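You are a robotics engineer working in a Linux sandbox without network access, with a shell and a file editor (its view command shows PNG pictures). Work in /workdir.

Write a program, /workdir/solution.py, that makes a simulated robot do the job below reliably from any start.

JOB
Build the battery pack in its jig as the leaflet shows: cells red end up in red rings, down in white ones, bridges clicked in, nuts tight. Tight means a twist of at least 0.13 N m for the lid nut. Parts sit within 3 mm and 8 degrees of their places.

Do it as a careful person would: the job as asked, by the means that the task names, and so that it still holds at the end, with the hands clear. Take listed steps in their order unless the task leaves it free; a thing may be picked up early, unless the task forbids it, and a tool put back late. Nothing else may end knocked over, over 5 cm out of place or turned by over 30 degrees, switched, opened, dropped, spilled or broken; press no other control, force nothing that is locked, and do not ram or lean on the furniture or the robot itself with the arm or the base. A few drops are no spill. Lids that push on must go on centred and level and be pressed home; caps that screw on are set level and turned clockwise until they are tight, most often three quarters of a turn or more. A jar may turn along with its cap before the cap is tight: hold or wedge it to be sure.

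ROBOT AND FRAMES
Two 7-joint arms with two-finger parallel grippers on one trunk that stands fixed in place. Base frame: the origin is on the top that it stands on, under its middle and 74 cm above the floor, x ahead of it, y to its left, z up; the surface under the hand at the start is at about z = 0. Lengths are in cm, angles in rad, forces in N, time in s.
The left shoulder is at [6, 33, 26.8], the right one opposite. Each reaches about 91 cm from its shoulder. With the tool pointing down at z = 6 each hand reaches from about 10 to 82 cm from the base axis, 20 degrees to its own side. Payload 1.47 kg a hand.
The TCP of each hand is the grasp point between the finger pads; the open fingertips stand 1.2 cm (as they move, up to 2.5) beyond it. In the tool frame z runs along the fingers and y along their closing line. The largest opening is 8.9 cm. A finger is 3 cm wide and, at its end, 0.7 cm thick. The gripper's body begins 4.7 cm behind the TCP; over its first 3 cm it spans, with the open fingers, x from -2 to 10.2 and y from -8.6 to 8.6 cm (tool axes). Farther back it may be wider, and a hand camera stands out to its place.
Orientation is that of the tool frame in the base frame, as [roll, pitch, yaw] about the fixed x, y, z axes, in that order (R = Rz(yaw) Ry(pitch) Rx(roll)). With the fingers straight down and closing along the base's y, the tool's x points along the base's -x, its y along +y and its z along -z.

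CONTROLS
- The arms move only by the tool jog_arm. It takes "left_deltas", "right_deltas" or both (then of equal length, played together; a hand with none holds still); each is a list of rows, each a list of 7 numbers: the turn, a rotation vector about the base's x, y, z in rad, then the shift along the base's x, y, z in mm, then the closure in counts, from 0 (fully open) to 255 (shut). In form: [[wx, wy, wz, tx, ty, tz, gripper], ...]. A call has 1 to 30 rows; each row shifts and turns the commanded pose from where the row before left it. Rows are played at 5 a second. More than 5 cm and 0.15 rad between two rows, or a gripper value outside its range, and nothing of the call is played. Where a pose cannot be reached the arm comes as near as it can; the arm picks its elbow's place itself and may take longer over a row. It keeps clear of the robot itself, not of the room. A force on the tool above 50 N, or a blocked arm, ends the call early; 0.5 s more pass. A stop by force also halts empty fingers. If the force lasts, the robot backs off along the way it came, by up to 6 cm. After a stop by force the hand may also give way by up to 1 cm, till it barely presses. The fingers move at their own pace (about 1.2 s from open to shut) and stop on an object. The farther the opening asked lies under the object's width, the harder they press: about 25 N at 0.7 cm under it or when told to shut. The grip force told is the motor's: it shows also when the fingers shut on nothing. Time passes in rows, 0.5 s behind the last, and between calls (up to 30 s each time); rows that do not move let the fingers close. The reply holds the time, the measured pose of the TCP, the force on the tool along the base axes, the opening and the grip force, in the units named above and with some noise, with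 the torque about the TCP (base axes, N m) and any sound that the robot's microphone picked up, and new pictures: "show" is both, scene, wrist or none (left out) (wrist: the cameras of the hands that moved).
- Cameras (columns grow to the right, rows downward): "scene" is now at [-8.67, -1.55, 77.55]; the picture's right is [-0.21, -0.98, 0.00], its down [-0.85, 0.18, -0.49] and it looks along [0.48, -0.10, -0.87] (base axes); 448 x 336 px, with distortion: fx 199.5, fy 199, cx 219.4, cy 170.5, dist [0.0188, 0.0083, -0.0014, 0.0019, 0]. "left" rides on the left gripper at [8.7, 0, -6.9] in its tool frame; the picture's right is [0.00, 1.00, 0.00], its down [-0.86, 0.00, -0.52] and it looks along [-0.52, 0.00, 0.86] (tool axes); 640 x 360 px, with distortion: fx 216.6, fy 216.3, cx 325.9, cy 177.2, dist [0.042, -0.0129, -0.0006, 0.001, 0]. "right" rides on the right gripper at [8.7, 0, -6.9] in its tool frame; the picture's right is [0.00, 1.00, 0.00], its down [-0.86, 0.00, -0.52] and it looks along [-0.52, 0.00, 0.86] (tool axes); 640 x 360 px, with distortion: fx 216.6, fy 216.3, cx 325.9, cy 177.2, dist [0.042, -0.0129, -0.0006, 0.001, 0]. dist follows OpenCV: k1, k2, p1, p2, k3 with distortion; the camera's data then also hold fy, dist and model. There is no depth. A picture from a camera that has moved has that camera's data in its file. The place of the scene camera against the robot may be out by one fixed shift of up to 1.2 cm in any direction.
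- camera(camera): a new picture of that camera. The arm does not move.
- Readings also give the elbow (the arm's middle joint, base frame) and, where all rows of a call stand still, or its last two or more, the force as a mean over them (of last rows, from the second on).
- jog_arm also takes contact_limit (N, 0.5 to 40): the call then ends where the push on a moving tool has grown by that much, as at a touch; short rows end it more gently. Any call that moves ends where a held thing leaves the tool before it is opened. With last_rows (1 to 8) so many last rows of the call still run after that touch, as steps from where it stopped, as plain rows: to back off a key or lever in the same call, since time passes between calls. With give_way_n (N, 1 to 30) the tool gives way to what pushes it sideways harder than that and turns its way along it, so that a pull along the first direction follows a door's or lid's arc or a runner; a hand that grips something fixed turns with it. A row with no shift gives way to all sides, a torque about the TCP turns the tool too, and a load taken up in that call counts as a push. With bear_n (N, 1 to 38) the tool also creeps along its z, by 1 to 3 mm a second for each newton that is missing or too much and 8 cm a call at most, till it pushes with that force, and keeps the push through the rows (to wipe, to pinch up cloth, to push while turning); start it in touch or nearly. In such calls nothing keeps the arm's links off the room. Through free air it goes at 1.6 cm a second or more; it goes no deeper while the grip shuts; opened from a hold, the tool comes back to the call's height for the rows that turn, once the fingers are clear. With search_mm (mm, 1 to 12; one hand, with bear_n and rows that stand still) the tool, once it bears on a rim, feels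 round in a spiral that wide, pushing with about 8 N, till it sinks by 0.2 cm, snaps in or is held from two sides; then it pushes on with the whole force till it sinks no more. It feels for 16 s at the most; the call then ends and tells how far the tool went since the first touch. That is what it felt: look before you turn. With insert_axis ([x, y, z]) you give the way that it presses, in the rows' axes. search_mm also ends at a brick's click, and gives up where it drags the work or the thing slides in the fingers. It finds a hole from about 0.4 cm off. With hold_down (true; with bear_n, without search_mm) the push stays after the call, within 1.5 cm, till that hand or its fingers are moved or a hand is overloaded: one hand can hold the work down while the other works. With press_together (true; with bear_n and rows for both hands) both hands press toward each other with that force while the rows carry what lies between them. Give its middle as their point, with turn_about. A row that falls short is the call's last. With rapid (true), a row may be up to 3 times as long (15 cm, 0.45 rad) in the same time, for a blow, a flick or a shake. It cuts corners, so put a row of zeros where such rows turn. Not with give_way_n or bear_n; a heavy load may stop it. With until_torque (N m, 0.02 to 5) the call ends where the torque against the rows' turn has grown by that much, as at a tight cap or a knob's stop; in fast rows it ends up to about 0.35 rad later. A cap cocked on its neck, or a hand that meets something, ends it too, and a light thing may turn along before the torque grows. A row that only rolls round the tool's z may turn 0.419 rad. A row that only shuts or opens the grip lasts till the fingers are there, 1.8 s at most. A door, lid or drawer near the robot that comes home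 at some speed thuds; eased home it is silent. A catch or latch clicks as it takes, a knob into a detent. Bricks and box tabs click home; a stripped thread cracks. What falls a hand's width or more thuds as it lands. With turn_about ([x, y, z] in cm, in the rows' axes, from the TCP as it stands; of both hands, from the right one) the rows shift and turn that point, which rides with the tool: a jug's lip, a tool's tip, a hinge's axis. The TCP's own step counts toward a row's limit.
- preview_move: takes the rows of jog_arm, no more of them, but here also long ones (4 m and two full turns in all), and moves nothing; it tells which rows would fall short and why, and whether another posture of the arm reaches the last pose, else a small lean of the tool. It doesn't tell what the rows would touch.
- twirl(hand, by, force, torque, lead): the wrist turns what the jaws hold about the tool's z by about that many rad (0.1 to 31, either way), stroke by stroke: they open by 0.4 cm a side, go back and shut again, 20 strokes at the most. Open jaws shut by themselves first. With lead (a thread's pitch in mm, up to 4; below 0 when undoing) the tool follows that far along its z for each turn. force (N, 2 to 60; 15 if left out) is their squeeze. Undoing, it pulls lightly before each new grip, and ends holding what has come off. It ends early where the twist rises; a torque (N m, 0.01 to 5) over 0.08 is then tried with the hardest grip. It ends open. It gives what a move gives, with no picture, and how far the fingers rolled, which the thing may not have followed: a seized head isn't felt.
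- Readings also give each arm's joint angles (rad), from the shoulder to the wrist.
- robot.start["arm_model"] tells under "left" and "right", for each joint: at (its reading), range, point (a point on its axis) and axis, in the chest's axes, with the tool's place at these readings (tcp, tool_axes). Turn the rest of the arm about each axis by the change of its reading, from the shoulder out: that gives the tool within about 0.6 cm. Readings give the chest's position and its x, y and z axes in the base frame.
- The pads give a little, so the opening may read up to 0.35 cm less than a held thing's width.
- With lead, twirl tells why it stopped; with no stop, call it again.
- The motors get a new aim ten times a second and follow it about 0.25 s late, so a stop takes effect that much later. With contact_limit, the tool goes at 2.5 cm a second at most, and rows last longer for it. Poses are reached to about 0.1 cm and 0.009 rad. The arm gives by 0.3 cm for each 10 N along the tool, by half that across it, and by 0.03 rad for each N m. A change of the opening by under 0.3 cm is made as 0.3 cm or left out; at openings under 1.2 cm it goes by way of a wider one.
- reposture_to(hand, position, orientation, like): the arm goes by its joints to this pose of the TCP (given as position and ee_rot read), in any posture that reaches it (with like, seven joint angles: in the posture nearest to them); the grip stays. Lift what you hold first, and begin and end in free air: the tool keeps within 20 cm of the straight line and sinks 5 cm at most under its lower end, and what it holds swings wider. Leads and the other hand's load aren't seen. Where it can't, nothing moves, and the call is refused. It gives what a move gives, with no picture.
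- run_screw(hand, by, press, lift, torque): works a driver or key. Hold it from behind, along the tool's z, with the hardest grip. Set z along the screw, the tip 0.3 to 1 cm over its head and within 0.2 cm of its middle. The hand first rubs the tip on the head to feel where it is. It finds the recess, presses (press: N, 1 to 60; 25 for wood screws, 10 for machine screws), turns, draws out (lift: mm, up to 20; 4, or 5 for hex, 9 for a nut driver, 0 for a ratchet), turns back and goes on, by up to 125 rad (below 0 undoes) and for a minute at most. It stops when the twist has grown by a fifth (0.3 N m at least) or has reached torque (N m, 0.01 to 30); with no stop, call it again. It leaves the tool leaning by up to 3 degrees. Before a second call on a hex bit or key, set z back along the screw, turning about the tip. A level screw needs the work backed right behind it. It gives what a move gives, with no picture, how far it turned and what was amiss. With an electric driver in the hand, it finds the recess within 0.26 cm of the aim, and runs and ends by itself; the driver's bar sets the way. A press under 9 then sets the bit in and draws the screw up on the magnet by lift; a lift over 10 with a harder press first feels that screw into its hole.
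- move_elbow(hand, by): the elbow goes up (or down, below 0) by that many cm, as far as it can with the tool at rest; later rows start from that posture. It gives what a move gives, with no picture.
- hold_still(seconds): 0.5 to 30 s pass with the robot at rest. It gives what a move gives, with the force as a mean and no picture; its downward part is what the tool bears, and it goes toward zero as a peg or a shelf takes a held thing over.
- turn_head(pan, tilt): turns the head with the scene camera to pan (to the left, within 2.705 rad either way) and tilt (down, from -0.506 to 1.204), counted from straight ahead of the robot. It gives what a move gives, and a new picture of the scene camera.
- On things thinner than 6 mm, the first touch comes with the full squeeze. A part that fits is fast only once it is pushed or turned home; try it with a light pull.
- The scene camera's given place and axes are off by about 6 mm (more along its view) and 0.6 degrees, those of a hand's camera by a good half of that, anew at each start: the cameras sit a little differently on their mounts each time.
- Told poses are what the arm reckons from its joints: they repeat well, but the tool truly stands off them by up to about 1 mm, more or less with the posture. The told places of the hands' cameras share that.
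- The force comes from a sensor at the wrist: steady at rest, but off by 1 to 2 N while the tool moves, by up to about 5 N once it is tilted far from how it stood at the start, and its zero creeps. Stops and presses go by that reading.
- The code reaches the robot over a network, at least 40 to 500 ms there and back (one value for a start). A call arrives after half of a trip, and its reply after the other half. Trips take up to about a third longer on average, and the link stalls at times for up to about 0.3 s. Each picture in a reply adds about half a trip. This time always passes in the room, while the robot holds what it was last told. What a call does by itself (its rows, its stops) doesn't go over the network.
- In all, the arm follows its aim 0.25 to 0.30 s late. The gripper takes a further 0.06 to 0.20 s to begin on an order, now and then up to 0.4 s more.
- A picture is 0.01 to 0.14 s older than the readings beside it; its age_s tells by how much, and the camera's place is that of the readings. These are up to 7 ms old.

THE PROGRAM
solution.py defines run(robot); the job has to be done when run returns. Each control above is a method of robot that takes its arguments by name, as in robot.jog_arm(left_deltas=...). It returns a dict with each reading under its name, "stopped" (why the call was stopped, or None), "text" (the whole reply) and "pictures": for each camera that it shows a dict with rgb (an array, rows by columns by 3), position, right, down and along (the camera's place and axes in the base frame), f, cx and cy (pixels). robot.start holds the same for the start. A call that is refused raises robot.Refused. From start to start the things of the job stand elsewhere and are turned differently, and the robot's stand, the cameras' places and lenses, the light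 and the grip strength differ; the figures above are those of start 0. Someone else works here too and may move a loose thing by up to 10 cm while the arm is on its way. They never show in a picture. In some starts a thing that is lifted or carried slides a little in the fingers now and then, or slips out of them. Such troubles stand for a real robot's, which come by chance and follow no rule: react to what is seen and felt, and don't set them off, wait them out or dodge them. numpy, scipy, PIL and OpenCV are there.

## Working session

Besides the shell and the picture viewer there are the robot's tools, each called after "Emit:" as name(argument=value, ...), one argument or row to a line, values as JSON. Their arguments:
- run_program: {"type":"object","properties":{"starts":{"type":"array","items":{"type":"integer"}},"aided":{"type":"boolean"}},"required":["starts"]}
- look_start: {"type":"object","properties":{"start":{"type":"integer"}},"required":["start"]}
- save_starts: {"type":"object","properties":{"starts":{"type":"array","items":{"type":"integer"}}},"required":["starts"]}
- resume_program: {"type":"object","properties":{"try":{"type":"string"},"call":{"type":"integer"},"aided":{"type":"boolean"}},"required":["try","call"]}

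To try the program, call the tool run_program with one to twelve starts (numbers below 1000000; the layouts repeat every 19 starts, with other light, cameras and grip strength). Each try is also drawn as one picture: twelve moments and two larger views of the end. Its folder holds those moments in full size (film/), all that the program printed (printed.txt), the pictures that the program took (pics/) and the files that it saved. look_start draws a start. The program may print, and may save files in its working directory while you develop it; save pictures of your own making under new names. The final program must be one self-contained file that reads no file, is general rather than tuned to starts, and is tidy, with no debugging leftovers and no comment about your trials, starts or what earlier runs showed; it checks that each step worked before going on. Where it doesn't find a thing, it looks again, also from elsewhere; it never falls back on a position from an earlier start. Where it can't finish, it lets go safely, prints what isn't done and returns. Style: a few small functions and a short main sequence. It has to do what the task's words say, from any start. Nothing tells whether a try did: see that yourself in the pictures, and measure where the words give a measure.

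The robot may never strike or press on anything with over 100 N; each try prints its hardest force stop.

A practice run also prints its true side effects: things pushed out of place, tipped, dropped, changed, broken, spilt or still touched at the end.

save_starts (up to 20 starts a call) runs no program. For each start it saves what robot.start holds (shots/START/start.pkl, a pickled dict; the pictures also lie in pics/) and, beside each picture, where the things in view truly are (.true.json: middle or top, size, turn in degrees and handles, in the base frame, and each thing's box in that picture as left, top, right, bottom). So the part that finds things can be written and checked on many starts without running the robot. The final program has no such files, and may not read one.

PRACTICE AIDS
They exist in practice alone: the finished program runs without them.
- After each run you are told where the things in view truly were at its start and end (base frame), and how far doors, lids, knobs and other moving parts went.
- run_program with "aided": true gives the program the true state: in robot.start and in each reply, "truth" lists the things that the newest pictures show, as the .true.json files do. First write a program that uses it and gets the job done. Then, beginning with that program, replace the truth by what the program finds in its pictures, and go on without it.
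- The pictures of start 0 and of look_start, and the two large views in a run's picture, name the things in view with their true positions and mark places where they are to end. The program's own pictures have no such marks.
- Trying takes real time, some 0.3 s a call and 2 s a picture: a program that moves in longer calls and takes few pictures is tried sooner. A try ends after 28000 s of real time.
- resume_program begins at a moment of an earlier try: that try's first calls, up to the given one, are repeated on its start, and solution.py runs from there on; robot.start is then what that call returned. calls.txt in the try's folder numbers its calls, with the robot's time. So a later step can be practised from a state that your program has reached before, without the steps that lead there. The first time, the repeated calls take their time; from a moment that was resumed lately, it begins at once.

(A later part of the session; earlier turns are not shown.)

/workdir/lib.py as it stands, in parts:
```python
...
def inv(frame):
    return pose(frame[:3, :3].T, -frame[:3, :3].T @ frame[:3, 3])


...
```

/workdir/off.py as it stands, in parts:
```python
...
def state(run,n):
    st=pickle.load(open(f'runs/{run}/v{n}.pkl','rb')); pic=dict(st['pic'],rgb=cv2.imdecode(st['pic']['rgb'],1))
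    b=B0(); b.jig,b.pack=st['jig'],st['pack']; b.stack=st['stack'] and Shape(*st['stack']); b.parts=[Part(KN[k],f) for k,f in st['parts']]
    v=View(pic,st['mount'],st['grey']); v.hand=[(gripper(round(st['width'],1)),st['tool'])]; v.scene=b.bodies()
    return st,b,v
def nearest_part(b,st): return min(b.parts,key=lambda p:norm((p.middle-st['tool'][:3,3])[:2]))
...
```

Emit:
run_program(
  starts=[131,117,115,125,132,118,124,122,1031,1032,1039,1040],
  aided=true,
)

```text
start 131: the program ran to its end; ended at 919 s after 267 calls; force stops 0; side effects: none; picture: runs/021_start131/film.png
truly, at the start (base frame, cm): pack cell middle [14.4, 9.5, 3.3], turned 157.0 degrees; pack cell middle [27.3, 7.5, 4.1], turned -90.0 degrees; pack cell middle [27.3, 3.0, 4.1], turned -90.0 degrees; pack cell middle [32.8, 12.0, 4.1], turned -90.0 degrees; pack cell middle [32.8, 7.5, 4.1], turned -90.0 degrees; pack cell middle [32.8, 3.0, 4.1], turned -90.0 degrees; upper cell holder middle [40.6, 13.4, 2.1], turned 109.0 degrees; protection board middle [34.3, -26.5, 2.9], turned -90.0 degrees; pack lid middle [43.4, -32.5, 1.5], turned -80.0 degrees; contact bridge middle [24.9, -11.0, 1.5], turned -50.0 degrees; contact bridge middle [27.9, -32.3, 1.5], turned -45.0 degrees; contact bridge middle [19.3, -30.2, 0.7], turned -157.0 degrees; lid nut middle [39.6, -3.8, 1.5], turned 153.0 degrees; lid nut middle [41.4, -18.0, 1.5], turned 30.0 degrees; battery pack leaflet middle [60.5, -8.1, 13.3], turned -90.0 degrees; lower cell holder middle [33.5, -9.5, 6.1], turned -90.0 degrees
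truly, at the end (base frame, cm): pack cell middle [35.3, -9.6, 4.4], turned 154.0 degrees; pack cell middle [35.3, -12.1, 4.4], turned -105.0 degrees; pack cell middle [35.3, -6.9, 4.4], turned -152.0 degrees; upper cell holder middle [33.6, -9.5, 7.9], turned 90.0 degrees; protection board middle [33.6, -9.5, 10.3], turned -90.0 degrees; pack lid middle [33.6, -9.5, 10.1], turned -90.0 degrees; contact bridge middle [33.6, -12.1, 8.4], turned -90.0 degrees; lid nut middle [33.5, -14.7, 11.5], turned 40.0 degrees; lid nut middle [33.5, -4.3, 11.5], turned 60.0 degrees; red work t-shirt middle [32.7, -56.2, 4.4], its own corners (two of the hem, then the upper outer ends) [[23.3, -57.0, 0.3], [33.7, -54.4, 0.2], [24.6, -68.7, 1.2], [25.9, -50.3, 0.1]], the middle of its top edge [43.6, -59.4, 0.4], 12% lying open
Trying again: there is no way to take the bridge.
The pack is built.
real 1863 built 14

start 117: the program ran to its end; ended at 1062 s after 316 calls; force stops 0; side effects: none; picture: runs/021_start117/film.png
truly, at the start (base frame, cm): pack cell middle [11.5, 19.0, 0.9], turned 89.0 degrees; pack cell middle [22.3, 12.5, 4.1], turned -90.0 degrees; pack cell middle [22.3, 8.0, 4.1], turned -90.0 degrees; pack cell middle [27.8, 17.0, 4.1], turned -90.0 degrees; pack cell middle [27.8, 12.5, 4.1], turned -90.0 degrees; pack cell middle [27.8, 8.0, 4.1], turned -90.0 degrees; upper cell holder middle [33.8, 16.3, 2.1], turned 87.0 degrees; protection board middle [29.0, -20.2, 2.5], turned 15.0 degrees; pack lid middle [36.5, -30.9, 1.4], turned -91.0 degrees; contact bridge middle [21.8, -29.3, 1.5], turned -16.0 degrees; contact bridge middle [17.4, -11.5, 1.3], turned -87.0 degrees; contact bridge middle [22.4, -1.5, 1.5], turned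 27.0 degrees; lid nut middle [38.1, -11.2, 1.5], turned -26.0 degrees; lid nut middle [34.3, -2.7, 1.5], turned 159.0 degrees; battery pack leaflet middle [54.5, -1.7, 13.3], turned -85.0 degrees; lower cell holder middle [28.5, -4.5, 6.1], turned -90.0 degrees
truly, at the end (base frame, cm): pack cell middle [3.1, 21.6, 0.9], turned -113.0 degrees; pack cell middle [26.8, -1.8, 4.5], turned -103.0 degrees; pack cell middle [30.3, -1.9, 4.5], turned -84.0 degrees; pack cell middle [27.8, 17.0, 4.1], turned -90.0 degrees; pack cell middle [26.8, -7.1, 4.5], turned -110.0 degrees; pack cell middle [26.8, -4.5, 4.5], turned -89.0 degrees; upper cell holder middle [33.8, 16.3, 2.1], turned 87.0 degrees; protection board middle [29.0, -20.2, 2.5], turned 15.0 degrees; pack lid middle [36.5, -30.9, 1.4], turned -91.0 degrees; contact bridge middle [21.8, -29.3, 1.5], turned -16.0 degrees; contact bridge middle [17.4, -11.5, 1.3], turned -87.0 degrees; contact bridge middle [22.4, -1.5, 1.5], turned 27.0 degrees; lid nut middle [38.1, -11.2, 1.5], turned -26.0 degrees; lid nut middle [34.3, -2.7, 1.5], turned 159.0 degrees; red work t-shirt middle [27.7, -51.2, 4.4], its own corners (two of the hem, then the upper outer ends) [[18.3, -52.0, 0.3], [28.7, -49.4, 0.2], [19.6, -63.7, 1.2], [20.9, -45.3, 0.1]], the middle of its top edge [38.6, -54.4, 0.4], 12% lying open; yellow bench cloth middle [48.8, 64.5, 2.4], its own corners [[55.2, 67.3, 0.2], [55.7, 58.5, 2.1], [42.9, 57.1, 1.4], [55.3, 75.6, 0.1]], 17% lying open
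Trying again: the fingers missed the cell.
Trying again: the fingers missed the cell.
Trying again: the fingers missed the cell.
Trying again: the fingers missed the cell.
Trying again: the fingers missed the cell.
Trying again: the fingers missed the cell.
Trying again: the fingers missed the cell.
Trying again: the fingers missed the cell.
Trying again: the fingers missed the cell.
Trying again: the fingers missed the cell.
Trying again: the fingers missed the cell.
Trying again: the fingers missed the cell.
Trying again: the fingers missed the cell.
Trying again: the fingers missed the cell.
Stopped because the cell could not be fitted. Not done: upper holder, lid, board, cell, bridge, nut, tightening the nuts.
real 1558 built 4

start 115: the program ran to its end; ended at 994 s after 273 calls; force stops 0; side effects: none; picture: runs/021_start115/film.png
truly, at the start (base frame, cm): pack cell middle [22.2, 15.3, 4.1], turned 105.0 degrees; pack cell middle [27.3, 7.5, 4.1], turned -90.0 degrees; pack cell middle [27.3, 3.0, 4.1], turned -90.0 degrees; pack cell middle [32.8, 12.0, 4.1], turned -90.0 degrees; pack cell middle [32.8, 7.5, 4.1], turned -90.0 degrees; pack cell middle [32.8, 3.0, 4.1], turned -90.0 degrees; upper cell holder middle [43.7, 16.8, 2.1], turned -175.0 degrees; protection board middle [34.3, -26.5, 2.9], turned -90.0 degrees; pack lid middle [42.1, -33.9, 1.5], turned -96.0 degrees; contact bridge middle [23.5, -17.4, 1.5], turned 42.0 degrees; contact bridge middle [7.5, -14.4, 0.7], turned -129.0 degrees; contact bridge middle [29.1, -35.0, 1.5], turned -28.0 degrees; lid nut middle [42.9, -6.2, 1.5], turned 158.0 degrees; lid nut middle [44.2, -15.9, 1.5], turned 116.0 degrees; lower cell holder middle [33.5, -9.5, 6.1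], turned -90.0 degrees; battery assembly jig middle [33.5, -9.5, 1.1], turned -90.0 degrees
truly, at the end (base frame, cm): pack cell middle [31.8, -6.9, 4.5], turned -92.0 degrees; pack cell middle [31.8, -9.5, 4.4], turned -74.0 degrees; pack cell middle [35.2, -12.1, 4.5], turned -118.0 degrees; pack cell middle [31.7, -12.1, 4.4], turned -106.0 degrees; upper cell holder middle [33.5, -9.5, 8.0], turned -90.0 degrees; protection board middle [33.6, -9.5, 10.3], turned -90.0 degrees; pack lid middle [33.5, -9.5, 10.1], turned -90.0 degrees; contact bridge middle [33.5, -6.9, 8.4], turned 90.0 degrees; contact bridge middle [33.5, -12.1, 8.4], turned -91.0 degrees; contact bridge middle [33.5, -9.5, 8.4], turned 90.0 degrees; lid nut middle [33.5, -14.7, 11.5], turned 40.0 degrees; lid nut middle [33.5, -4.3, 11.5], turned 38.0 degrees; red work t-shirt middle [32.7, -56.2, 4.4], its own corners (two of the hem, then the upper outer ends) [[23.4, -57.0, 0.3], [33.7, -54.4, 0.2], [24.6, -68.7, 1.2], [25.9, -50.3, 0.1]], the middle of its top edge [43.6, -59.3, 0.4], 12% lying open
Trying again: stopped in row 5 (left hand): the held thing left the tool.
Trying again: the arm fell short of a pose.
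The pack is built.
real 1854 built 14

start 125: the program ran to its end; ended at 882 s after 256 calls; force stops 0; side effects: none; picture: runs/021_start125/film.png
truly, at the start (base frame, cm): pack cell middle [12.0, 20.2, 3.3], turned -12.0 degrees; pack cell middle [27.3, 17.5, 4.1], turned -90.0 degrees; pack cell middle [27.3, 13.0, 4.1], turned -90.0 degrees; pack cell middle [32.8, 22.0, 4.1], turned -90.0 degrees; pack cell middle [32.8, 17.5, 4.1], turned -90.0 degrees; pack cell middle [32.8, 13.0, 4.1], turned -90.0 degrees; upper cell holder middle [42.4, 22.7, 2.1], turned 80.0 degrees; protection board middle [34.3, -16.5, 2.9], turned -90.0 degrees; pack lid middle [41.5, -16.5, 1.5], turned -90.0 degrees; contact bridge middle [19.3, -20.1, 0.9], turned 106.0 degrees; contact bridge middle [24.1, -15.2, 1.5], turned 72.0 degrees; contact bridge middle [26.1, 2.7, 1.5], turned 170.0 degrees; lid nut middle [42.0, 7.3, 1.5], turned -93.0 degrees; lid nut middle [39.2, -7.1, 1.5], turned 99.0 degrees; battery pack leaflet middle [62.7, 0.2, 13.3], turned -89.0 degrees; lower cell holder middle [33.5, 0.5, 6.1], turned -90.0 degrees
truly, at the end (base frame, cm): pack cell middle [31.8, 3.2, 4.4], turned -106.0 degrees; pack cell middle [35.3, -2.1, 4.5], turned -119.0 degrees; pack cell middle [31.8, 0.6, 4.4], turned -106.0 degrees; pack cell middle [31.8, -2.0, 4.4], turned -135.0 degrees; upper cell holder middle [33.6, 0.5, 7.9], turned 90.0 degrees; protection board middle [33.5, 0.5, 10.3], turned -91.0 degrees; pack lid middle [33.5, 0.5, 10.1], turned -91.0 degrees; lid nut middle [33.5, 5.7, 11.5], turned -100.0 degrees; lid nut middle [33.5, -4.7, 11.5], turned -15.0 degrees; red work t-shirt middle [32.7, -46.2, 4.4],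 its own corners (two of the hem, then the upper outer ends) [[23.3, -47.0, 0.3], [33.7, -44.4, 0.2], [24.6, -58.7, 1.2], [25.9, -40.3, 0.1]], the middle of its top edge [43.6, -49.4, 0.4], 12% lying open
Trying again: stopped in row 3 (left hand): the held thing left the tool.
The pack is built.
real 1774 built 14

start 132: the program ran to its end; ended at 979 s after 298 calls; force stops 0; side effects: none; picture: runs/021_start132/film.png
truly, at the start (base frame, cm): pack cell middle [26.3, 30.3, 4.1], turned 65.0 degrees; pack cell middle [27.3, 17.5, 4.1], turned -90.0 degrees; pack cell middle [27.3, 13.0, 4.1], turned -90.0 degrees; pack cell middle [32.8, 22.0, 4.1], turned -90.0 degrees; pack cell middle [32.8, 17.5, 4.1], turned -90.0 degrees; pack cell middle [32.8, 13.0, 4.1], turned -90.0 degrees; upper cell holder middle [42.1, 15.4, 2.1], turned 127.0 degrees; protection board middle [34.3, -16.5, 2.9], turned -90.0 degrees; pack lid middle [41.5, -16.5, 1.5], turned -90.0 degrees; contact bridge middle [14.5, -14.0, 0.7], turned -29.0 degrees; contact bridge middle [20.0, -0.5, 0.7], turned -179.0 degrees; contact bridge middle [21.8, -23.9, 1.2], turned -68.0 degrees; lid nut middle [43.0, 2.7, 1.5], turned 86.0 degrees; lid nut middle [42.9, -5.3, 1.5], turned -56.0 degrees; battery pack leaflet middle [60.2, 3.9, 13.3], turned -91.0 degrees; lower cell holder middle [33.5, 0.5, 6.1], turned -90.0 degrees
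truly, at the end (base frame, cm): pack cell middle [35.3, -2.2, 4.5], turned -123.0 degrees; pack cell middle [31.8, -2.2, 4.4], turned -104.0 degrees; upper cell holder middle [33.5, 0.4, 7.9], turned 89.0 degrees; protection board middle [33.4, 0.4, 10.3], turned -90.0 degrees; pack lid middle [33.5, 0.4, 10.1], turned -90.0 degrees; lid nut middle [33.5, -4.8, 11.5], turned -15.0 degrees; lid nut middle [33.5, 5.6, 11.5], turned -50.0 degrees; red work t-shirt middle [32.7, -46.2, 4.4], its own corners (two of the hem, then the upper outer ends) [[23.4, -47.0, 0.3], [33.7, -44.4, 0.2], [24.6, -58.7, 1.2], [25.9, -40.3, 0.1]], the middle of its top edge [43.6, -49.3, 0.4], 12% lying open
Trying again: the fingers missed the bridge.
The pack is built.
real 1898 built 14

start 118: the program ran to its end; ended at 966 s after 282 calls; force stops 0; side effects: none; picture: runs/021_start118/film.png
truly, at the start (base frame, cm): pack cell middle [21.8, 30.5, 4.1], turned -81.0 degrees; pack cell middle [22.3, 22.5, 4.1], turned -90.0 degrees; pack cell middle [22.3, 18.0, 4.1], turned -90.0 degrees; pack cell middle [27.8, 27.0, 4.1], turned -90.0 degrees; pack cell middle [27.8, 22.5, 4.1], turned -90.0 degrees; pack cell middle [27.8, 18.0, 4.1], turned -90.0 degrees; upper cell holder middle [35.7, 23.5, 2.1], turned -90.0 degrees; protection board middle [29.3, -11.5, 2.9], turned -90.0 degrees; pack lid middle [36.5, -11.5, 1.5], turned -90.0 degrees; contact bridge middle [16.0, -4.0, 1.2], turned -139.0 degrees; contact bridge middle [19.6, 2.9, 1.5], turned 178.0 degrees; contact bridge middle [15.7, -19.3, 1.2], turned 122.0 degrees; lid nut middle [34.9, 8.4, 1.5], turned 149.0 degrees; lid nut middle [34.8, -0.7, 1.5], turned 75.0 degrees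; battery pack leaflet middle [57.3, 3.8, 13.3], turned -88.0 degrees; lower cell holder middle [28.5, 5.5, 6.1], turned -90.0 degrees
truly, at the end (base frame, cm): pack cell middle [26.8, 2.9, 4.5], turned 0.0 degrees; pack cell middle [30.3, 2.9, 4.5], turned -117.0 degrees; upper cell holder middle [28.6, 5.5, 8.0], turned -90.0 degrees; protection board middle [28.6, 5.6, 10.3], turned -90.0 degrees; pack lid middle [28.6, 5.5, 10.1], turned -90.0 degrees; contact bridge middle [28.6, 2.9, 8.4], turned -90.0 degrees; lid nut middle [28.5, 0.3, 11.5], turned 32.0 degrees; lid nut middle [28.5, 10.7, 11.5], turned -144.0 degrees; red work t-shirt middle [27.7, -41.2, 4.4], its own corners (two of the hem, then the upper outer ends) [[18.3, -42.0, 0.3], [28.7, -39.4, 0.2], [19.6, -53.7, 1.2], [20.9, -35.3, 0.1]], the middle of its top edge [38.6, -44.4, 0.4], 12% lying open; yellow bench cloth middle [48.8, 74.5, 2.4], its own corners [[55.2, 77.3, 0.2], [55.7, 68.5, 2.1], [42.9, 67.1, 1.4], [55.3, 85.6, 0.1]], 17% lying open
The pack is built.
real 1848 built 14

start 124: the program ran to its end; ended at 908 s after 268 calls; force stops 0; side effects: none; picture: runs/021_start124/film.png
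truly, at the start (base frame, cm): pack cell middle [21.1, 23.9, 4.1], turned -75.0 degrees; pack cell middle [22.3, 12.5, 4.1], turned -90.0 degrees; pack cell middle [22.3, 8.0, 4.1], turned -90.0 degrees; pack cell middle [27.8, 17.0, 4.1], turned -90.0 degrees; pack cell middle [27.8, 12.5, 4.1], turned -90.0 degrees; pack cell middle [27.8, 8.0, 4.1], turned -90.0 degrees; upper cell holder middle [38.1, 23.0, 2.1], turned 166.0 degrees; protection board middle [28.0, -23.8, 2.9], turned 69.0 degrees; pack lid middle [37.7, -23.5, 1.5], turned -76.0 degrees; contact bridge middle [17.5, -26.5, 1.3], turned 109.0 degrees; contact bridge middle [6.9, -20.1, 0.7], turned -80.0 degrees; contact bridge middle [19.8, -5.2, 1.5], turned -103.0 degrees; lid nut middle [36.7, -1.9, 1.5], turned -90.0 degrees; lid nut middle [36.7, -7.1, 1.5], turned -90.0 degrees; battery pack leaflet middle [55.5, -5.1, 13.3], turned -90.0 degrees; lower cell holder middle [28.5, -4.5, 6.1], turned -90.0 degrees
truly, at the end (base frame, cm): pack cell middle [26.8, -7.1, 4.4], turned -111.0 degrees; upper cell holder middle [28.5, -4.5, 7.9], turned 90.0 degrees; protection board middle [28.5, -4.5, 10.3], turned -91.0 degrees; pack lid middle [28.6, -4.5, 10.1], turned -90.0 degrees; lid nut middle [28.5, -9.7, 11.5], turned 127.0 degrees; lid nut middle [28.5, 0.7, 11.5], turned 3.0 degrees; red work t-shirt middle [27.7, -51.2, 4.4], its own corners (two of the hem, then the upper outer ends) [[18.3, -52.0, 0.3], [28.7, -49.4, 0.2], [19.6, -63.7, 1.2], [20.9, -45.3, 0.1]], the middle of its top edge [38.6, -54.4, 0.4], 12% lying open; yellow bench cloth middle [48.8, 64.5, 2.4], its own corners [[55.2, 67.3, 0.2], [55.7, 58.5, 2.1], [42.9, 57.1, 1.4], [55.3, 75.6, 0.1]], 17% lying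 open
The pack is built.
real 1734 built 14

start 122: the program ran to its end; ended at 938 s after 252 calls; force stops 0; side effects: none; picture: runs/021_start122/film.png
truly, at the start (base frame, cm): pack cell middle [19.0, 9.5, 4.1], turned -30.0 degrees; pack cell middle [22.3, 2.5, 4.1], turned -90.0 degrees; pack cell middle [22.3, -2.0, 4.1], turned -90.0 degrees; pack cell middle [27.8, 7.0, 4.1], turned -90.0 degrees; pack cell middle [27.8, 2.5, 4.1], turned -90.0 degrees; pack cell middle [27.8, -2.0, 4.1], turned -90.0 degrees; upper cell holder middle [35.0, 13.8, 2.1], turned -165.0 degrees; protection board middle [29.3, -31.5, 2.9], turned -90.0 degrees; pack lid middle [38.7, -38.5, 1.5], turned 75.0 degrees; contact bridge middle [17.1, -18.6, 1.5], turned 14.0 degrees; contact bridge middle [20.1, -42.2, 1.5], turned -14.0 degrees; contact bridge middle [21.0, -29.7, 1.5], turned 83.0 degrees; lid nut middle [34.5, -9.0, 1.5], turned -169.0 degrees; lid nut middle [35.1, -15.3, 1.5], turned 140.0 degrees; battery pack leaflet middle [55.0, -7.0, 13.3], turned -86.0 degrees; lower cell holder middle [28.5, -14.5, 6.1], turned -90.0 degrees
truly, at the end (base frame, cm): pack cell middle [30.3, -14.5, 4.4], turned -28.0 degrees; pack cell middle [26.8, -17.1, 4.4], turned -89.0 degrees; pack cell middle [30.3, -17.1, 4.4], turned -90.0 degrees; pack cell middle [30.3, -11.9, 4.4], turned -89.0 degrees; pack cell middle [26.8, -11.9, 4.5], turned -105.0 degrees; pack cell middle [26.8, -14.5, 4.5], turned -104.0 degrees; upper cell holder middle [28.6, -14.5, 7.9], turned 90.0 degrees; protection board middle [28.6, -14.5, 10.3], turned -90.0 degrees; pack lid middle [28.6, -14.5, 10.1], turned -90.0 degrees; contact bridge middle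 [28.6, -14.5, 8.4], turned 91.0 degrees; contact bridge middle [28.6, -17.1, 8.4], turned 90.0 degrees; contact bridge middle [28.6, -11.9, 8.4], turned 90.0 degrees; lid nut middle [28.5, -19.7, 11.5], turned 92.0 degrees; lid nut middle [28.5, -9.3, 11.5], turned 167.0 degrees; red work t-shirt middle [27.7, -61.2, 4.4], its own corners (two of the hem, then the upper outer ends) [[18.4, -62.0, 0.3], [28.7, -59.4, 0.2], [19.6, -73.7, 1.2], [20.9, -55.3, 0.1]], the middle of its top edge [38.6, -64.4, 0.4], 12% lying open; yellow bench cloth middle [48.8, 54.5, 2.4], its own corners [[55.2, 57.3, 0.2], [55.7, 48.5, 2.1], [42.9, 47.1, 1.4], [55.3, 65.6, 0.1]], 17% lying open
The pack is built.
real 1873 built 14

start 1031: the program ran to its end; ended at 426 s after 128 calls; force stops 0; side effects: none; picture: runs/021_start1031/film.png
truly, at the start (base frame, cm): pack cell middle [24.0, 11.6, 4.1], turned -124.0 degrees; pack cell middle [27.3, 7.5, 4.1], turned -90.0 degrees; pack cell middle [27.3, 3.0, 4.1], turned -90.0 degrees; pack cell middle [32.8, 12.0, 4.1], turned -90.0 degrees; pack cell middle [32.8, 7.5, 4.1], turned -90.0 degrees; pack cell middle [32.8, 3.0, 4.1], turned -90.0 degrees; upper cell holder middle [37.6, 20.7, 2.0], turned 150.0 degrees; protection board middle [34.3, -26.5, 2.9], turned -90.0 degrees; pack lid middle [43.2, -25.6, 1.5], turned -63.0 degrees; contact bridge middle [24.4, -16.9, 1.5], turned -84.0 degrees; contact bridge middle [25.9, -21.6, 1.5], turned -100.0 degrees; contact bridge middle [24.5, -10.6, 1.5], turned 74.0 degrees; lid nut middle [43.8, -5.1, 1.5], turned 162.0 degrees; lid nut middle [42.3, -14.7, 1.5], turned 101.0 degrees; lower cell holder middle [33.5, -9.5, 6.1], turned -90.0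 degrees; battery assembly jig middle [33.5, -9.5, 1.1], turned -90.0 degrees
truly, at the end (base frame, cm): pack cell middle [35.3, -9.5, 4.5], turned -137.0 degrees; pack cell middle [31.8, -6.9, 4.5], turned -90.0 degrees; pack cell middle [31.7, -9.5, 4.5], turned -76.0 degrees; pack cell middle [35.3, -12.1, 4.5], turned -130.0 degrees; pack cell middle [31.8, -12.1, 4.5], turned -106.0 degrees; pack cell middle [35.3, -6.9, 4.5], turned -133.0 degrees; upper cell holder middle [37.3, 13.9, 2.1], turned 136.0 degrees; protection board middle [34.3, -26.5, 2.9], turned -90.0 degrees; pack lid middle [43.2, -25.6, 1.5], turned -63.0 degrees; contact bridge middle [24.4, -16.9, 1.5], turned -84.0 degrees; contact bridge middle [25.9, -21.6, 1.5], turned -100.0 degrees; contact bridge middle [24.5, -10.6, 1.5], turned 74.0 degrees; lid nut middle [43.8, -5.1, 1.5], turned 162.0 degrees; lid nut middle [42.3, -14.7, 1.5], turned 101.0 degrees; lower cell holder middle [33.5, -9.5, 6.1], turned -90.0 degrees; battery assembly jig middle [33.5, -9.5, 1.1], turned -90.0 degrees
Trying again: the held thing left the tool.
Trying again: the held thing left the tool.
^^^^^^^^^^^^^^^^^^^^^^^^
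  File "solution.py", line 1751, in g
    try: r = f(*a, **k)
             ~^^^^^^^^^
  File "solution.py", line 1241, in plan
    if grasp.cost + leaning(starts).min() + leaning(ends).min() >= moves[-1].cost - 1:
                                            ~~~~~~~~~~~~~~~~~^^
    return umr_minimum(a, axis, None, out, keepdims, initial, where)
ValueError: zero-size array to reduction operation minimum which has no identity

real 769 built 6

start 1032: the program ran to its end; ended at 311 s after 99 calls; force stops 0; side effects: none; picture: runs/021_start1032/film.png
truly, at the start (base frame, cm): pack cell middle [20.5, 12.4, 3.3], turned 21.0 degrees; pack cell middle [27.3, 7.5, 4.1], turned -90.0 degrees; pack cell middle [27.3, 3.0, 4.1], turned -90.0 degrees; pack cell middle [32.8, 12.0, 4.1], turned -90.0 degrees; pack cell middle [32.8, 7.5, 4.1], turned -90.0 degrees; pack cell middle [32.8, 3.0, 4.1], turned -90.0 degrees; upper cell holder middle [44.4, 6.0, 2.1], turned 91.0 degrees; protection board middle [34.3, -26.5, 2.9], turned -90.0 degrees; pack lid middle [42.2, -35.4, 1.4], turned 89.0 degrees; contact bridge middle [15.3, -19.1, 0.7], turned 71.0 degrees; contact bridge middle [23.8, -15.5, 1.5], turned 1.0 degrees; contact bridge middle [24.3, -9.6, 1.5], turned 72.0 degrees; lid nut middle [42.1, -13.8, 1.5], turned 63.0 degrees; lid nut middle [40.2, -21.2, 1.5], turned -162.0 degrees; battery pack leaflet middle [60.8, -17.6, 13.3], turned -91.0 degrees; lower cell holder middle [33.5, -9.5, 6.1], turned -90.0 degrees
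truly, at the end (base frame, cm): pack cell middle [35.3, -9.5, 4.5], turned 7.0 degrees; pack cell middle [31.7, -7.0, 4.5], turned -106.0 degrees; pack cell middle [35.3, -6.9, 4.5], turned -88.0 degrees; pack cell middle [35.3, -12.1, 4.5], turned -105.0 degrees; pack cell middle [31.7, -12.1, 4.5], turned -104.0 degrees; pack cell middle [31.8, -9.5, 4.5], turned -89.0 degrees; upper cell holder middle [23.6, -8.5, 2.4], turned 117.0 degrees; protection board middle [34.3, -26.5, 2.9], turned -90.0 degrees; pack lid middle [42.2, -35.4, 1.4], turned 89.0 degrees; contact bridge middle [15.3, -19.1, 0.7], turned 71.0 degrees; contact bridge middle [23.8, -15.5, 1.5], turned 0.0 degrees; lid nut middle [42.1, -13.8, 1.5], turned 63.0 degrees; lid nut middle [40.2, -21.2, 1.5], turned -162.0 degrees; lower cell holder middle [33.5, -9.5, 6.1], turned -90.0 degrees; battery assembly jig middle [33.5, -9.5, 1.1], turned -90.0 degrees; battery pack leaflet middle [60.8, -17.6, 13.3], turned -91.0 degrees
Trying again: the held thing left the tool.
^^^^^^^^^^^^^^^^^^^^^^^^
  File "solution.py", line 1751, in g
    try: r = f(*a, **k)
             ~^^^^^^^^^
  File "solution.py", line 1241, in plan
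    if grasp.cost + leaning(starts).min() + leaning(ends).min() >= moves[-1].cost - 1:
                                            ~~~~~~~~~~~~~~~~~^^
    return umr_minimum(a, axis, None, out, keepdims, initial, where)
ValueError: zero-size array to reduction operation minimum which has no identity

real 599 built 6

start 1039: the program ran to its end; ended at 2244 s after 557 calls; force stops 0; side effects: none; picture: runs/021_start1039/film.png
truly, at the start (base frame, cm): pack cell middle [18.4, 17.1, 4.1], turned -127.0 degrees; pack cell middle [22.3, 7.5, 4.1], turned -90.0 degrees; pack cell middle [22.3, 3.0, 4.1], turned -90.0 degrees; pack cell middle [27.8, 12.0, 4.1], turned -90.0 degrees; pack cell middle [27.8, 7.5, 4.1], turned -90.0 degrees; pack cell middle [27.8, 3.0, 4.1], turned -90.0 degrees; upper cell holder middle [36.7, 10.9, 2.1], turned 172.0 degrees; protection board middle [27.5, -37.0, 1.9], turned 2.0 degrees; pack lid middle [37.2, -25.5, 1.5], turned 92.0 degrees; contact bridge middle [19.0, -15.9, 1.5], turned -6.0 degrees; contact bridge middle [18.4, -8.2, 1.5], turned -40.0 degrees; contact bridge middle [19.1, -31.4, 1.5], turned 57.0 degrees; lid nut middle [36.7, -6.9, 1.5], turned -90.0 degrees; lid nut middle [36.7, -12.1, 1.5], turned -90.0 degrees; battery pack leaflet middle [54.6, -17.6, 13.3], turned -95.0 degrees; lower cell holder middle [28.5, -9.5, 6.1], turned -90.0 degrees
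truly, at the end (base frame, cm): upper cell holder middle [28.5, -9.6, 8.0], turned -90.0 degrees; protection board middle [28.5, -9.6, 10.3], turned -90.0 degrees; pack lid middle [28.5, -9.6, 10.1], turned -89.0 degrees; lid nut middle [28.5, -4.3, 11.6], turned 34.0 degrees; lid nut middle [38.5, -18.4, 1.9], turned 103.0 degrees; red work t-shirt middle [27.7, -56.2, 4.4], its own corners (two of the hem, then the upper outer ends) [[18.4, -57.0, 0.3], [28.7, -54.4, 0.2], [19.6, -68.7, 1.2], [20.9, -50.3, 0.1]], the middle of its top edge [38.6, -59.4, 0.4], 12% lying open; battery pack leaflet middle [54.6, -17.6, 13.3], turned -95.0 degrees; yellow bench cloth middle [48.8, 59.5, 2.4], its own corners [[55.2, 62.3, 0.2], [55.7, 53.5, 2.1], [42.9, 52.1, 1.4], [55.3, 70.6, 0.1]], 17% lying open
Trying again: the held thing left the tool.
Trying again: the held thing left the tool.
Trying again: the held thing left the tool.
Trying again: the held thing left the tool.
Trying again: the held thing left the tool.
Trying again: the held thing left the tool.
Trying again: the nut is not where it was.
Trying again: the held thing left the tool.
Trying again: the nut is not where it was.
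Trying again: the nut is not where it was.
Trying again: no nut was found.
Trying again: the nut is not where it was.
Trying again: no nut was found.
Trying again: the nut is not where it was.
Trying again: the nut is not where it was.
Trying again: the nut is not where it was.
Trying again: no nut was found.
Trying again: the nut is not where it was.
Trying again: no nut was found.
Stopped because the nut could not be fitted. Not done: nut, tightening the nuts.
real 3281 built 13

start 1040: the program ran to its end; ended at 1206 s after 338 calls; force stops 0; side effects: none; picture: runs/021_start1040/film.png
truly, at the start (base frame, cm): pack cell middle [23.4, 14.7, 4.1], turned -96.0 degrees; pack cell middle [27.3, 12.5, 4.1], turned -90.0 degrees; pack cell middle [27.3, 8.0, 4.1], turned -90.0 degrees; pack cell middle [32.8, 17.0, 4.1], turned -90.0 degrees; pack cell middle [32.8, 12.5, 4.1], turned -90.0 degrees; pack cell middle [32.8, 8.0, 4.1], turned -90.0 degrees; upper cell holder middle [39.6, 17.8, 2.1], turned 88.0 degrees; protection board middle [34.3, -21.5, 2.9], turned -90.0 degrees; pack lid middle [35.7, -32.6, 1.5], turned 180.0 degrees; contact bridge middle [26.8, -4.3, 1.5], turned -155.0 degrees; contact bridge middle [27.3, -19.7, 1.5], turned -90.0 degrees; contact bridge middle [28.4, -24.6, 1.5], turned -9.0 degrees; lid nut middle [44.6, -1.5, 1.5], turned -8.0 degrees; lid nut middle [41.7, -7.1, 1.5], turned -90.0 degrees; lower cell holder middle [33.5, -4.5, 6.1], turned -90.0 degrees; battery assembly jig middle [33.5, -4.5, 1.1], turned -90.0 degrees
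truly, at the end (base frame, cm): pack cell middle [31.8, -1.9, 4.4], turned -90.0 degrees; pack cell middle [35.3, -7.2, 4.5], turned -108.0 degrees; pack cell middle [31.8, -7.1, 4.4], turned -105.0 degrees; pack cell middle [31.8, -4.5, 4.4], turned -91.0 degrees; upper cell holder middle [33.5, -4.6, 7.9], turned 89.0 degrees; protection board middle [33.5, -4.6, 10.3], turned -91.0 degrees; pack lid middle [33.5, -4.5, 10.1], turned -91.0 degrees; lid nut middle [33.5, -9.7, 11.5], turned -145.0 degrees; lid nut middle [33.5, 0.7, 11.5], turned -69.0 degrees; red work t-shirt middle [32.7, -51.2, 4.4], its own corners (two of the hem, then the upper outer ends) [[23.4, -52.0, 0.3], [33.7, -49.4, 0.2], [24.6, -63.7, 1.2], [25.9, -45.3, 0.1]], the middle of its top edge [43.6, -54.3, 0.4], 12% lying open
Trying again: the held thing left the tool.
Trying again: the held thing left the tool.
Trying again: the fingers missed the bridge.
Trying again: the held thing left the tool.
Trying again: stopped in row 2 (right hand): the held thing left the tool.
Trying again: the held thing left the tool.
The pack is built.
real 2123 built 14
```

```bash
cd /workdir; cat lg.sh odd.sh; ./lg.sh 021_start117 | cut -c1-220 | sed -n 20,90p
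```

```text
#!/bin/bash
# lg.sh run [awk-range]
grep -v "   new \| spot " runs/$1/log.txt | sed 's/the force on the tool changed by as m[a-z ]*/TOUCH /; s/stopped in row [0-9]* ([a-z]* hand): //; s/jog_arm //; s/it sank and bears again, or is held from [a-z ]*first touch/SANK/; s/contact_limit/cl/; s/  */ /g' | cut -c1-170
#!/bin/bash
./lg.sh $1 | grep -v "lead_in\|lower \|line_up\|grip \|plan None\|recover\|regain\|search$\|calibrate" | cut -c1-140 | grep -v "cl': 6.3\|cl': 2.8\|cl': 4}\|SEATED True\|reposture_to {\|snap\|attempt TROUBLE.*held\|travel TROUBLE.*held\|borne\|set_down$\|thud" | awk '!(/refresh True/ && / t(0|180) y.* t(0|180) y/) && !(/inspect/ && /t([01]|179|180) y.* t([012]|179|180) y/) && !(/plan (left|right)/ && /lean (0,0|15,15)/)' | sed 's/SEATED False \([0-9.]* [0-9.]*\).*/unseated \1/; s/\[[0-9., ]*\] \(cell\|bridge\|nut\|lid\|board\|upper\)/\1/'
 123.2 #32 inspect [-0.01 0.04 0. ] [ 0.02 0.3 -0. ] [0.71, 0.71, 0.31, 0.3] cell [26.9 -4.62 16.76] t180 y-89.9 err [ 0. -0.22 -0.04] t179 y-89.0
 132.2 #36 line_up pack [28.55 -4.62] -89.78 0.78 resid [-0.04 0.02]
 135.5 #37 left {'cl': 6.3} TOUCH [26.79 -4.58 7.66] F [-0.1 0.3 0.7] w 1.8
 135.5 #37 lower 0.01
 135.5 #37 lead_in True 0.01 [-0.1 0.3 0.7]
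 139.0 #39 SEATED True 0.79 0.88 cell [26.8 -4.63 4.45] t180 y-89.8 err [-0. -0.13 -0.05] t180 y-89.0
 139.0 #39 plan left cost 0.5 g0.0 w1.8 lean 0,0 yaw 105,90 from [27.87 12.43 4.05]
 142.5 #40 refresh True [0.04 0.01] [0.12, 0.18, 0.12, 0.83] cell [27.91 12.42 4.05] t0 y-89.5 err [ 0.11 -0.08 -0.05] t0 y-90.0
 151.8 #43 grip 1.85
 156.7 #45 inspect [-0.02 0.06 -0. ] [ 0.25 -0.3 0. ] [0.72, 0.68, 0.31, 0.27] cell [26.91 -7.3 16.72] t1 y-89.7 err [ 0.11 -0.2 0.02] t1 y-110.0
 163.3 #47 line_up pack [28.57 -4.62] -89.85 0.76 resid [0.01 0.03]
 166.7 #48 left {'cl': 6.3} TOUCH [26.77 -7.25 7.65] F [0. 0. 1.] w 1.8
 166.7 #48 lower -0.01
 166.7 #48 lead_in True -0.01 [0. 0. 1.]
 169.9 #50 SEATED True 0.82 0.75 cell [26.82 -7.23 4.45] t0 y-89.8 err [ 0.02 -0.13 -0.05] t0 y-110.0
 169.9 #50 plan left cost 0.6 g0.0 w1.8 lean 0,0 yaw -16,-15 from [22.35 7.92 4.05]
 175.0 #51 refresh True [0.12 0.03] [0.2, 0.33, 0.23, 0.85] cell [22.25 7.87 4.05] t180 y-92.4 err [-0.05 -0.13 -0.05] t180 y-90.0
 185.0 #55 grip 1.85
 189.5 #57 inspect [-0.01 0.12 0.46] [0.04 0.09 0. ] [0.64, 0.67, 0.67, 0.31] cell [30.31 -2.11 16.24] t180 y165.1 err [-0.09 -0.11 -0.26] t180 y-84.0
 198.3 #61 line_up pack [28.54 -4.65] -89.84 0.77 resid [-0.05 0.02]
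 201.8 #62 lower -0.24
 201.8 #62 lead_in True -0.24 [-1. 1.6 5.2]
 205.8 #64 SEATED True 0.73 0.93 cell [30.28 -2.04 4.45] t180 y-89.8 err [-0.02 -0.14 -0.05] t180 y-84.0
 205.8 #64 plan None
 205.8 #64 plan left cost 17.2 g6.1 w1.8 lean 33,60 yaw 171,-120 from [11.59 18.87 0.89]
 214.3 #65 refresh True [0.03 0. ] [0.77, 0.73, 0.85, 0.85] cell [11.57 18.86 0.89] t90 y-1.0 err [ 0.07 -0.14 -0.01] t90 y89.0
 222.4 #69 grip TROUBLE the fingers missed the cell
 222.4 #69 attempt TROUBLE the fingers missed the cell
 222.4 #69 recover
 224.1 #70 regain
 252.3 #76 SEATED False 0.41 0.27 cell [30.29 -4.64 4.45] t0 y-89.8 err [-0.01 -2.74 -0.05] t180 y-84.0
 252.3 #76 search
 252.3 #76 plan None
 252.3 #76 plan left cost 18.3 g6.1 w1.8 lean 33,60 yaw -31,30 from [ 3.17 21.36 0.89]
 266.4 #78 left reposture_to {} None [-1.22 17.47 21.63] F [-0.3 -0.3 -0.1] w 2.95
 269.0 #79 refresh True [0.15 0. ] [0.42, 0.41, 0.92, 0.93] cell [ 3.03 21.31 0.89] t90 y157.5 err [-0.07 -0.19 -0.01] t90 y-113.0
 276.7 #83 grip TROUBLE the fingers missed the cell
 276.7 #83 attempt TROUBLE the fingers missed the cell
 276.7 #83 recover
 278.4 #84 regain
 286.8 #86 left reposture_to {} None [11.8 20.98 21.83] F [-0.3 -0.1 0.5] w 8.85
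 297.9 #89 left reposture_to {} None [-4.54 20.64 21.55] F [-0.1 -0.1 -0.1] w 8.85
 308.7 #92 left reposture_to {} None [35.82 -4.65 21.27] F [-0.4 0.1 0.3] w 8.85
 319.0 #95 SEATED False 0.35 0.28 cell [30.29 -4.64 4.45] t0 y-89.8 err [-0.01 -2.74 -0.05] t180 y-84.0
 319.0 #95 search
 319.0 #95 plan None
 319.0 #95 plan left cost 20.8 g6.1 w1.8 lean 33,60 yaw 149,-90 from [ 3.15 21.51 0.89]
 334.4 #97 left reposture_to {} None [-1.22 18.76 21.54] F [-0.1 -0.3 -0.4] w 2.92
 337.2 #98 refresh True [0.07 0.01] [0.81, 0.88, 0.87, 0.88] cell [ 3.11 21.47 0.89] t90 y157.2 err [ 0.01 -0.13 -0.01] t90 y-113.0
 344.7 #102 grip TROUBLE the fingers missed the cell
 344.7 #102 attempt TROUBLE the fingers missed the cell
 344.7 #102 recover
 346.4 #103 regain
 351.9 #105 left reposture_to {} None [13.21 17.15 21.49] F [-0.5 0. 0.3] w 8.88
 362.2 #108 left reposture_to {} None [-4.8 20.84 21.52] F [-0.3 0. -0.4] w 8.88
 373.0 #111 left reposture_to {} None [35.83 -4.69 21.24] F [-0.3 0.1 0.3] w 8.88
 383.5 #114 SEATED False 0.42 0.07 cell [30.29 -4.64 4.45] t0 y-89.8 err [-0.01 -2.74 -0.05] t180 y-84.0
 383.5 #114 search
 383.5 #114 plan None
 383.5 #114 plan left cost 24.0 g6.1 w1.8 lean 33,60 yaw -31,30 from [ 3.15 21.5 0.89]
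 398.7 #116 left reposture_to {} None [-1.36 17.61 21.62] F [ 0.1 -0.3 -0.1] w 2.95
 401.2 #117 refresh True [0.07 0. ] [0.54, 0.79, 0.92, 0.92] cell [ 3.12 21.44 0.89] t90 y157.8 err [ 0.02 -0.16 -0.01] t90 y-113.0
 410.0 #122 grip TROUBLE the fingers missed the cell
 410.0 #122 attempt TROUBLE the fingers missed the cell
 410.0 #122 recover
 411.7 #123 regain
 420.4 #125 left reposture_to {} None [11.87 17.16 21.6 ] F [-0.4 -0.4 0.5] w 8.85
 431.1 #128 left reposture_to {} None [-4.81 20.84 21.54] F [-0.4 -0.1 -0.4] w 8.85
 441.9 #131 left reposture_to {} None [35.85 -4.66 21.19] F [-0.3 0.3 -0.1] w 8.85
 452.2 #134 SEATED False 0.43 0.08 cell [30.29 -4.64 4.45] t0 y-89.8 err [-0.01 -2.74 -0.05] t180 y-84.0
 452.2 #134 search
```

```bash
cd /workdir && grep -n "CELLS = " -A6 src/25_kinds.py; grep "^#6[6-9]\|^#8[1-3]" -A12 runs/021_start117/replies.txt | grep "^#\|left_position\|left_gripper\|left_ft\|left_ee" | cut -c1-150; python3 - <<'E'
import sys; sys.path.insert(0,'/workdir')
from off import *
for n in (65,79):
    st,b,v=state('021_start117',n); p=nearest_part(b,st); print(inv(p.frame)@st['tool'])
E
```

```text
60:CELLS = Kind("cell", 6, CELL, [(rest, "teal", "red") for rest in (UP, OVER, FLAT, inv(FLAT))],
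61-             SPINS, 1.3, [grasp for end in (UP, raised(OVER, 6.5))
62-                          for grasp in pinches(1.8, (0, 0, 5.2), (1.3, 0.5, -0.1), 6, end=end)])
63-UPPERS = Kind("upper holder", 1, UPPER, [(UP, "dark"), (OVER, "dark")], (UP, ROUND), 4.8,
64-              pinches(6.05, (0, 0, 0.8), (0.55, 0.3), 2) + from_below(6.05, 2.8, 0.6))
65-BRIDGES = Kind("bridge", 3, BRIDGE, [(rest, "orange") for rest in (UP, OVER, ASIDE, inv(ASIDE), HEELED, inv(HEELED))],
66-               (UP, ROUND), 0.5, pinches(1.4, (0, 0, 1), (0.32, 0.1, -0.12), 12)
#66 left jog_arm {'left_deltas': 2, 'show': 'none'} clock: 215.6
left_position: [8.29, 17.89, 9.26]
left_ee_rot: [2.847, 0.505, 2.982]
left_ft_force: [-0.3, -0.2, 0.0]
left_gripper_width: 2.88
left_gripper_force: 0.0
#67 left jog_arm {'left_deltas': 14, 'show': 'none', 'contact_limit': 6} clock: 219.2
left_position: [9.04, 18.23, 3.51]
left_ee_rot: [2.843, 0.497, 2.972]
left_ft_force: [-0.2, -0.1, 0.1]
left_gripper_width: 2.88
left_gripper_force: 0.0
#68 left jog_arm {'left_deltas': 2, 'show': 'none'} clock: 220.9
left_position: [9.04, 18.23, 3.51]
left_ee_rot: [2.843, 0.497, 2.972]
left_ft_force: [-0.1, -0.3, 0.0]
left_gripper_width: 0.0
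left_gripper_force: 22.9
#69 left jog_arm {'left_deltas': 2, 'show': 'none'} clock: 222.4
left_position: [9.04, 18.23, 3.51]
left_ee_rot: [2.843, 0.497, 2.972]
left_ft_force: [-0.2, -0.1, 0.1]
left_gripper_width: 2.27
left_gripper_force: 0.1
#81 left jog_arm {'left_deltas': 15, 'show': 'none', 'contact_limit': 6} clock: 273.5
left_position: [-0.23, 21.6, 4.57]
left_ee_rot: [-2.841, -0.503, -0.541]
left_ft_force: [-0.2, -0.2, -0.2]
left_gripper_width: 2.95
left_gripper_force: 0.1
#82 left jog_arm {'left_deltas': 2, 'show': 'none'} clock: 275.0
left_position: [-0.23, 21.61, 4.57]
left_ee_rot: [-2.85, -0.506, -0.538]
left_ft_force: [-0.2, -0.3, -0.3]
left_gripper_width: 0.0
left_gripper_force: 22.3
#83 left jog_arm {'left_deltas': 2, 'show': 'none'} clock: 276.7
left_position: [-0.23, 21.61, 4.57]
left_ee_rot: [-2.85, -0.506, -0.538]
left_ft_force: [-0.1, -0.1, -0.2]
left_gripper_width: 2.27
left_gripper_force: 0.0
[[-0.483  0.265 -0.835  8.386]
 [ 0.132  0.964  0.23  -1.015]
 [ 0.866  0.001 -0.501  6.437]
 [ 0.     0.     0.     1.   ]]
[[-0.481  0.26   0.837 -8.406]
 [ 0.129  0.966 -0.226  1.053]
 [-0.867 -0.001 -0.498  6.505]
 [ 0.     0.     0.     1.   ]]
```

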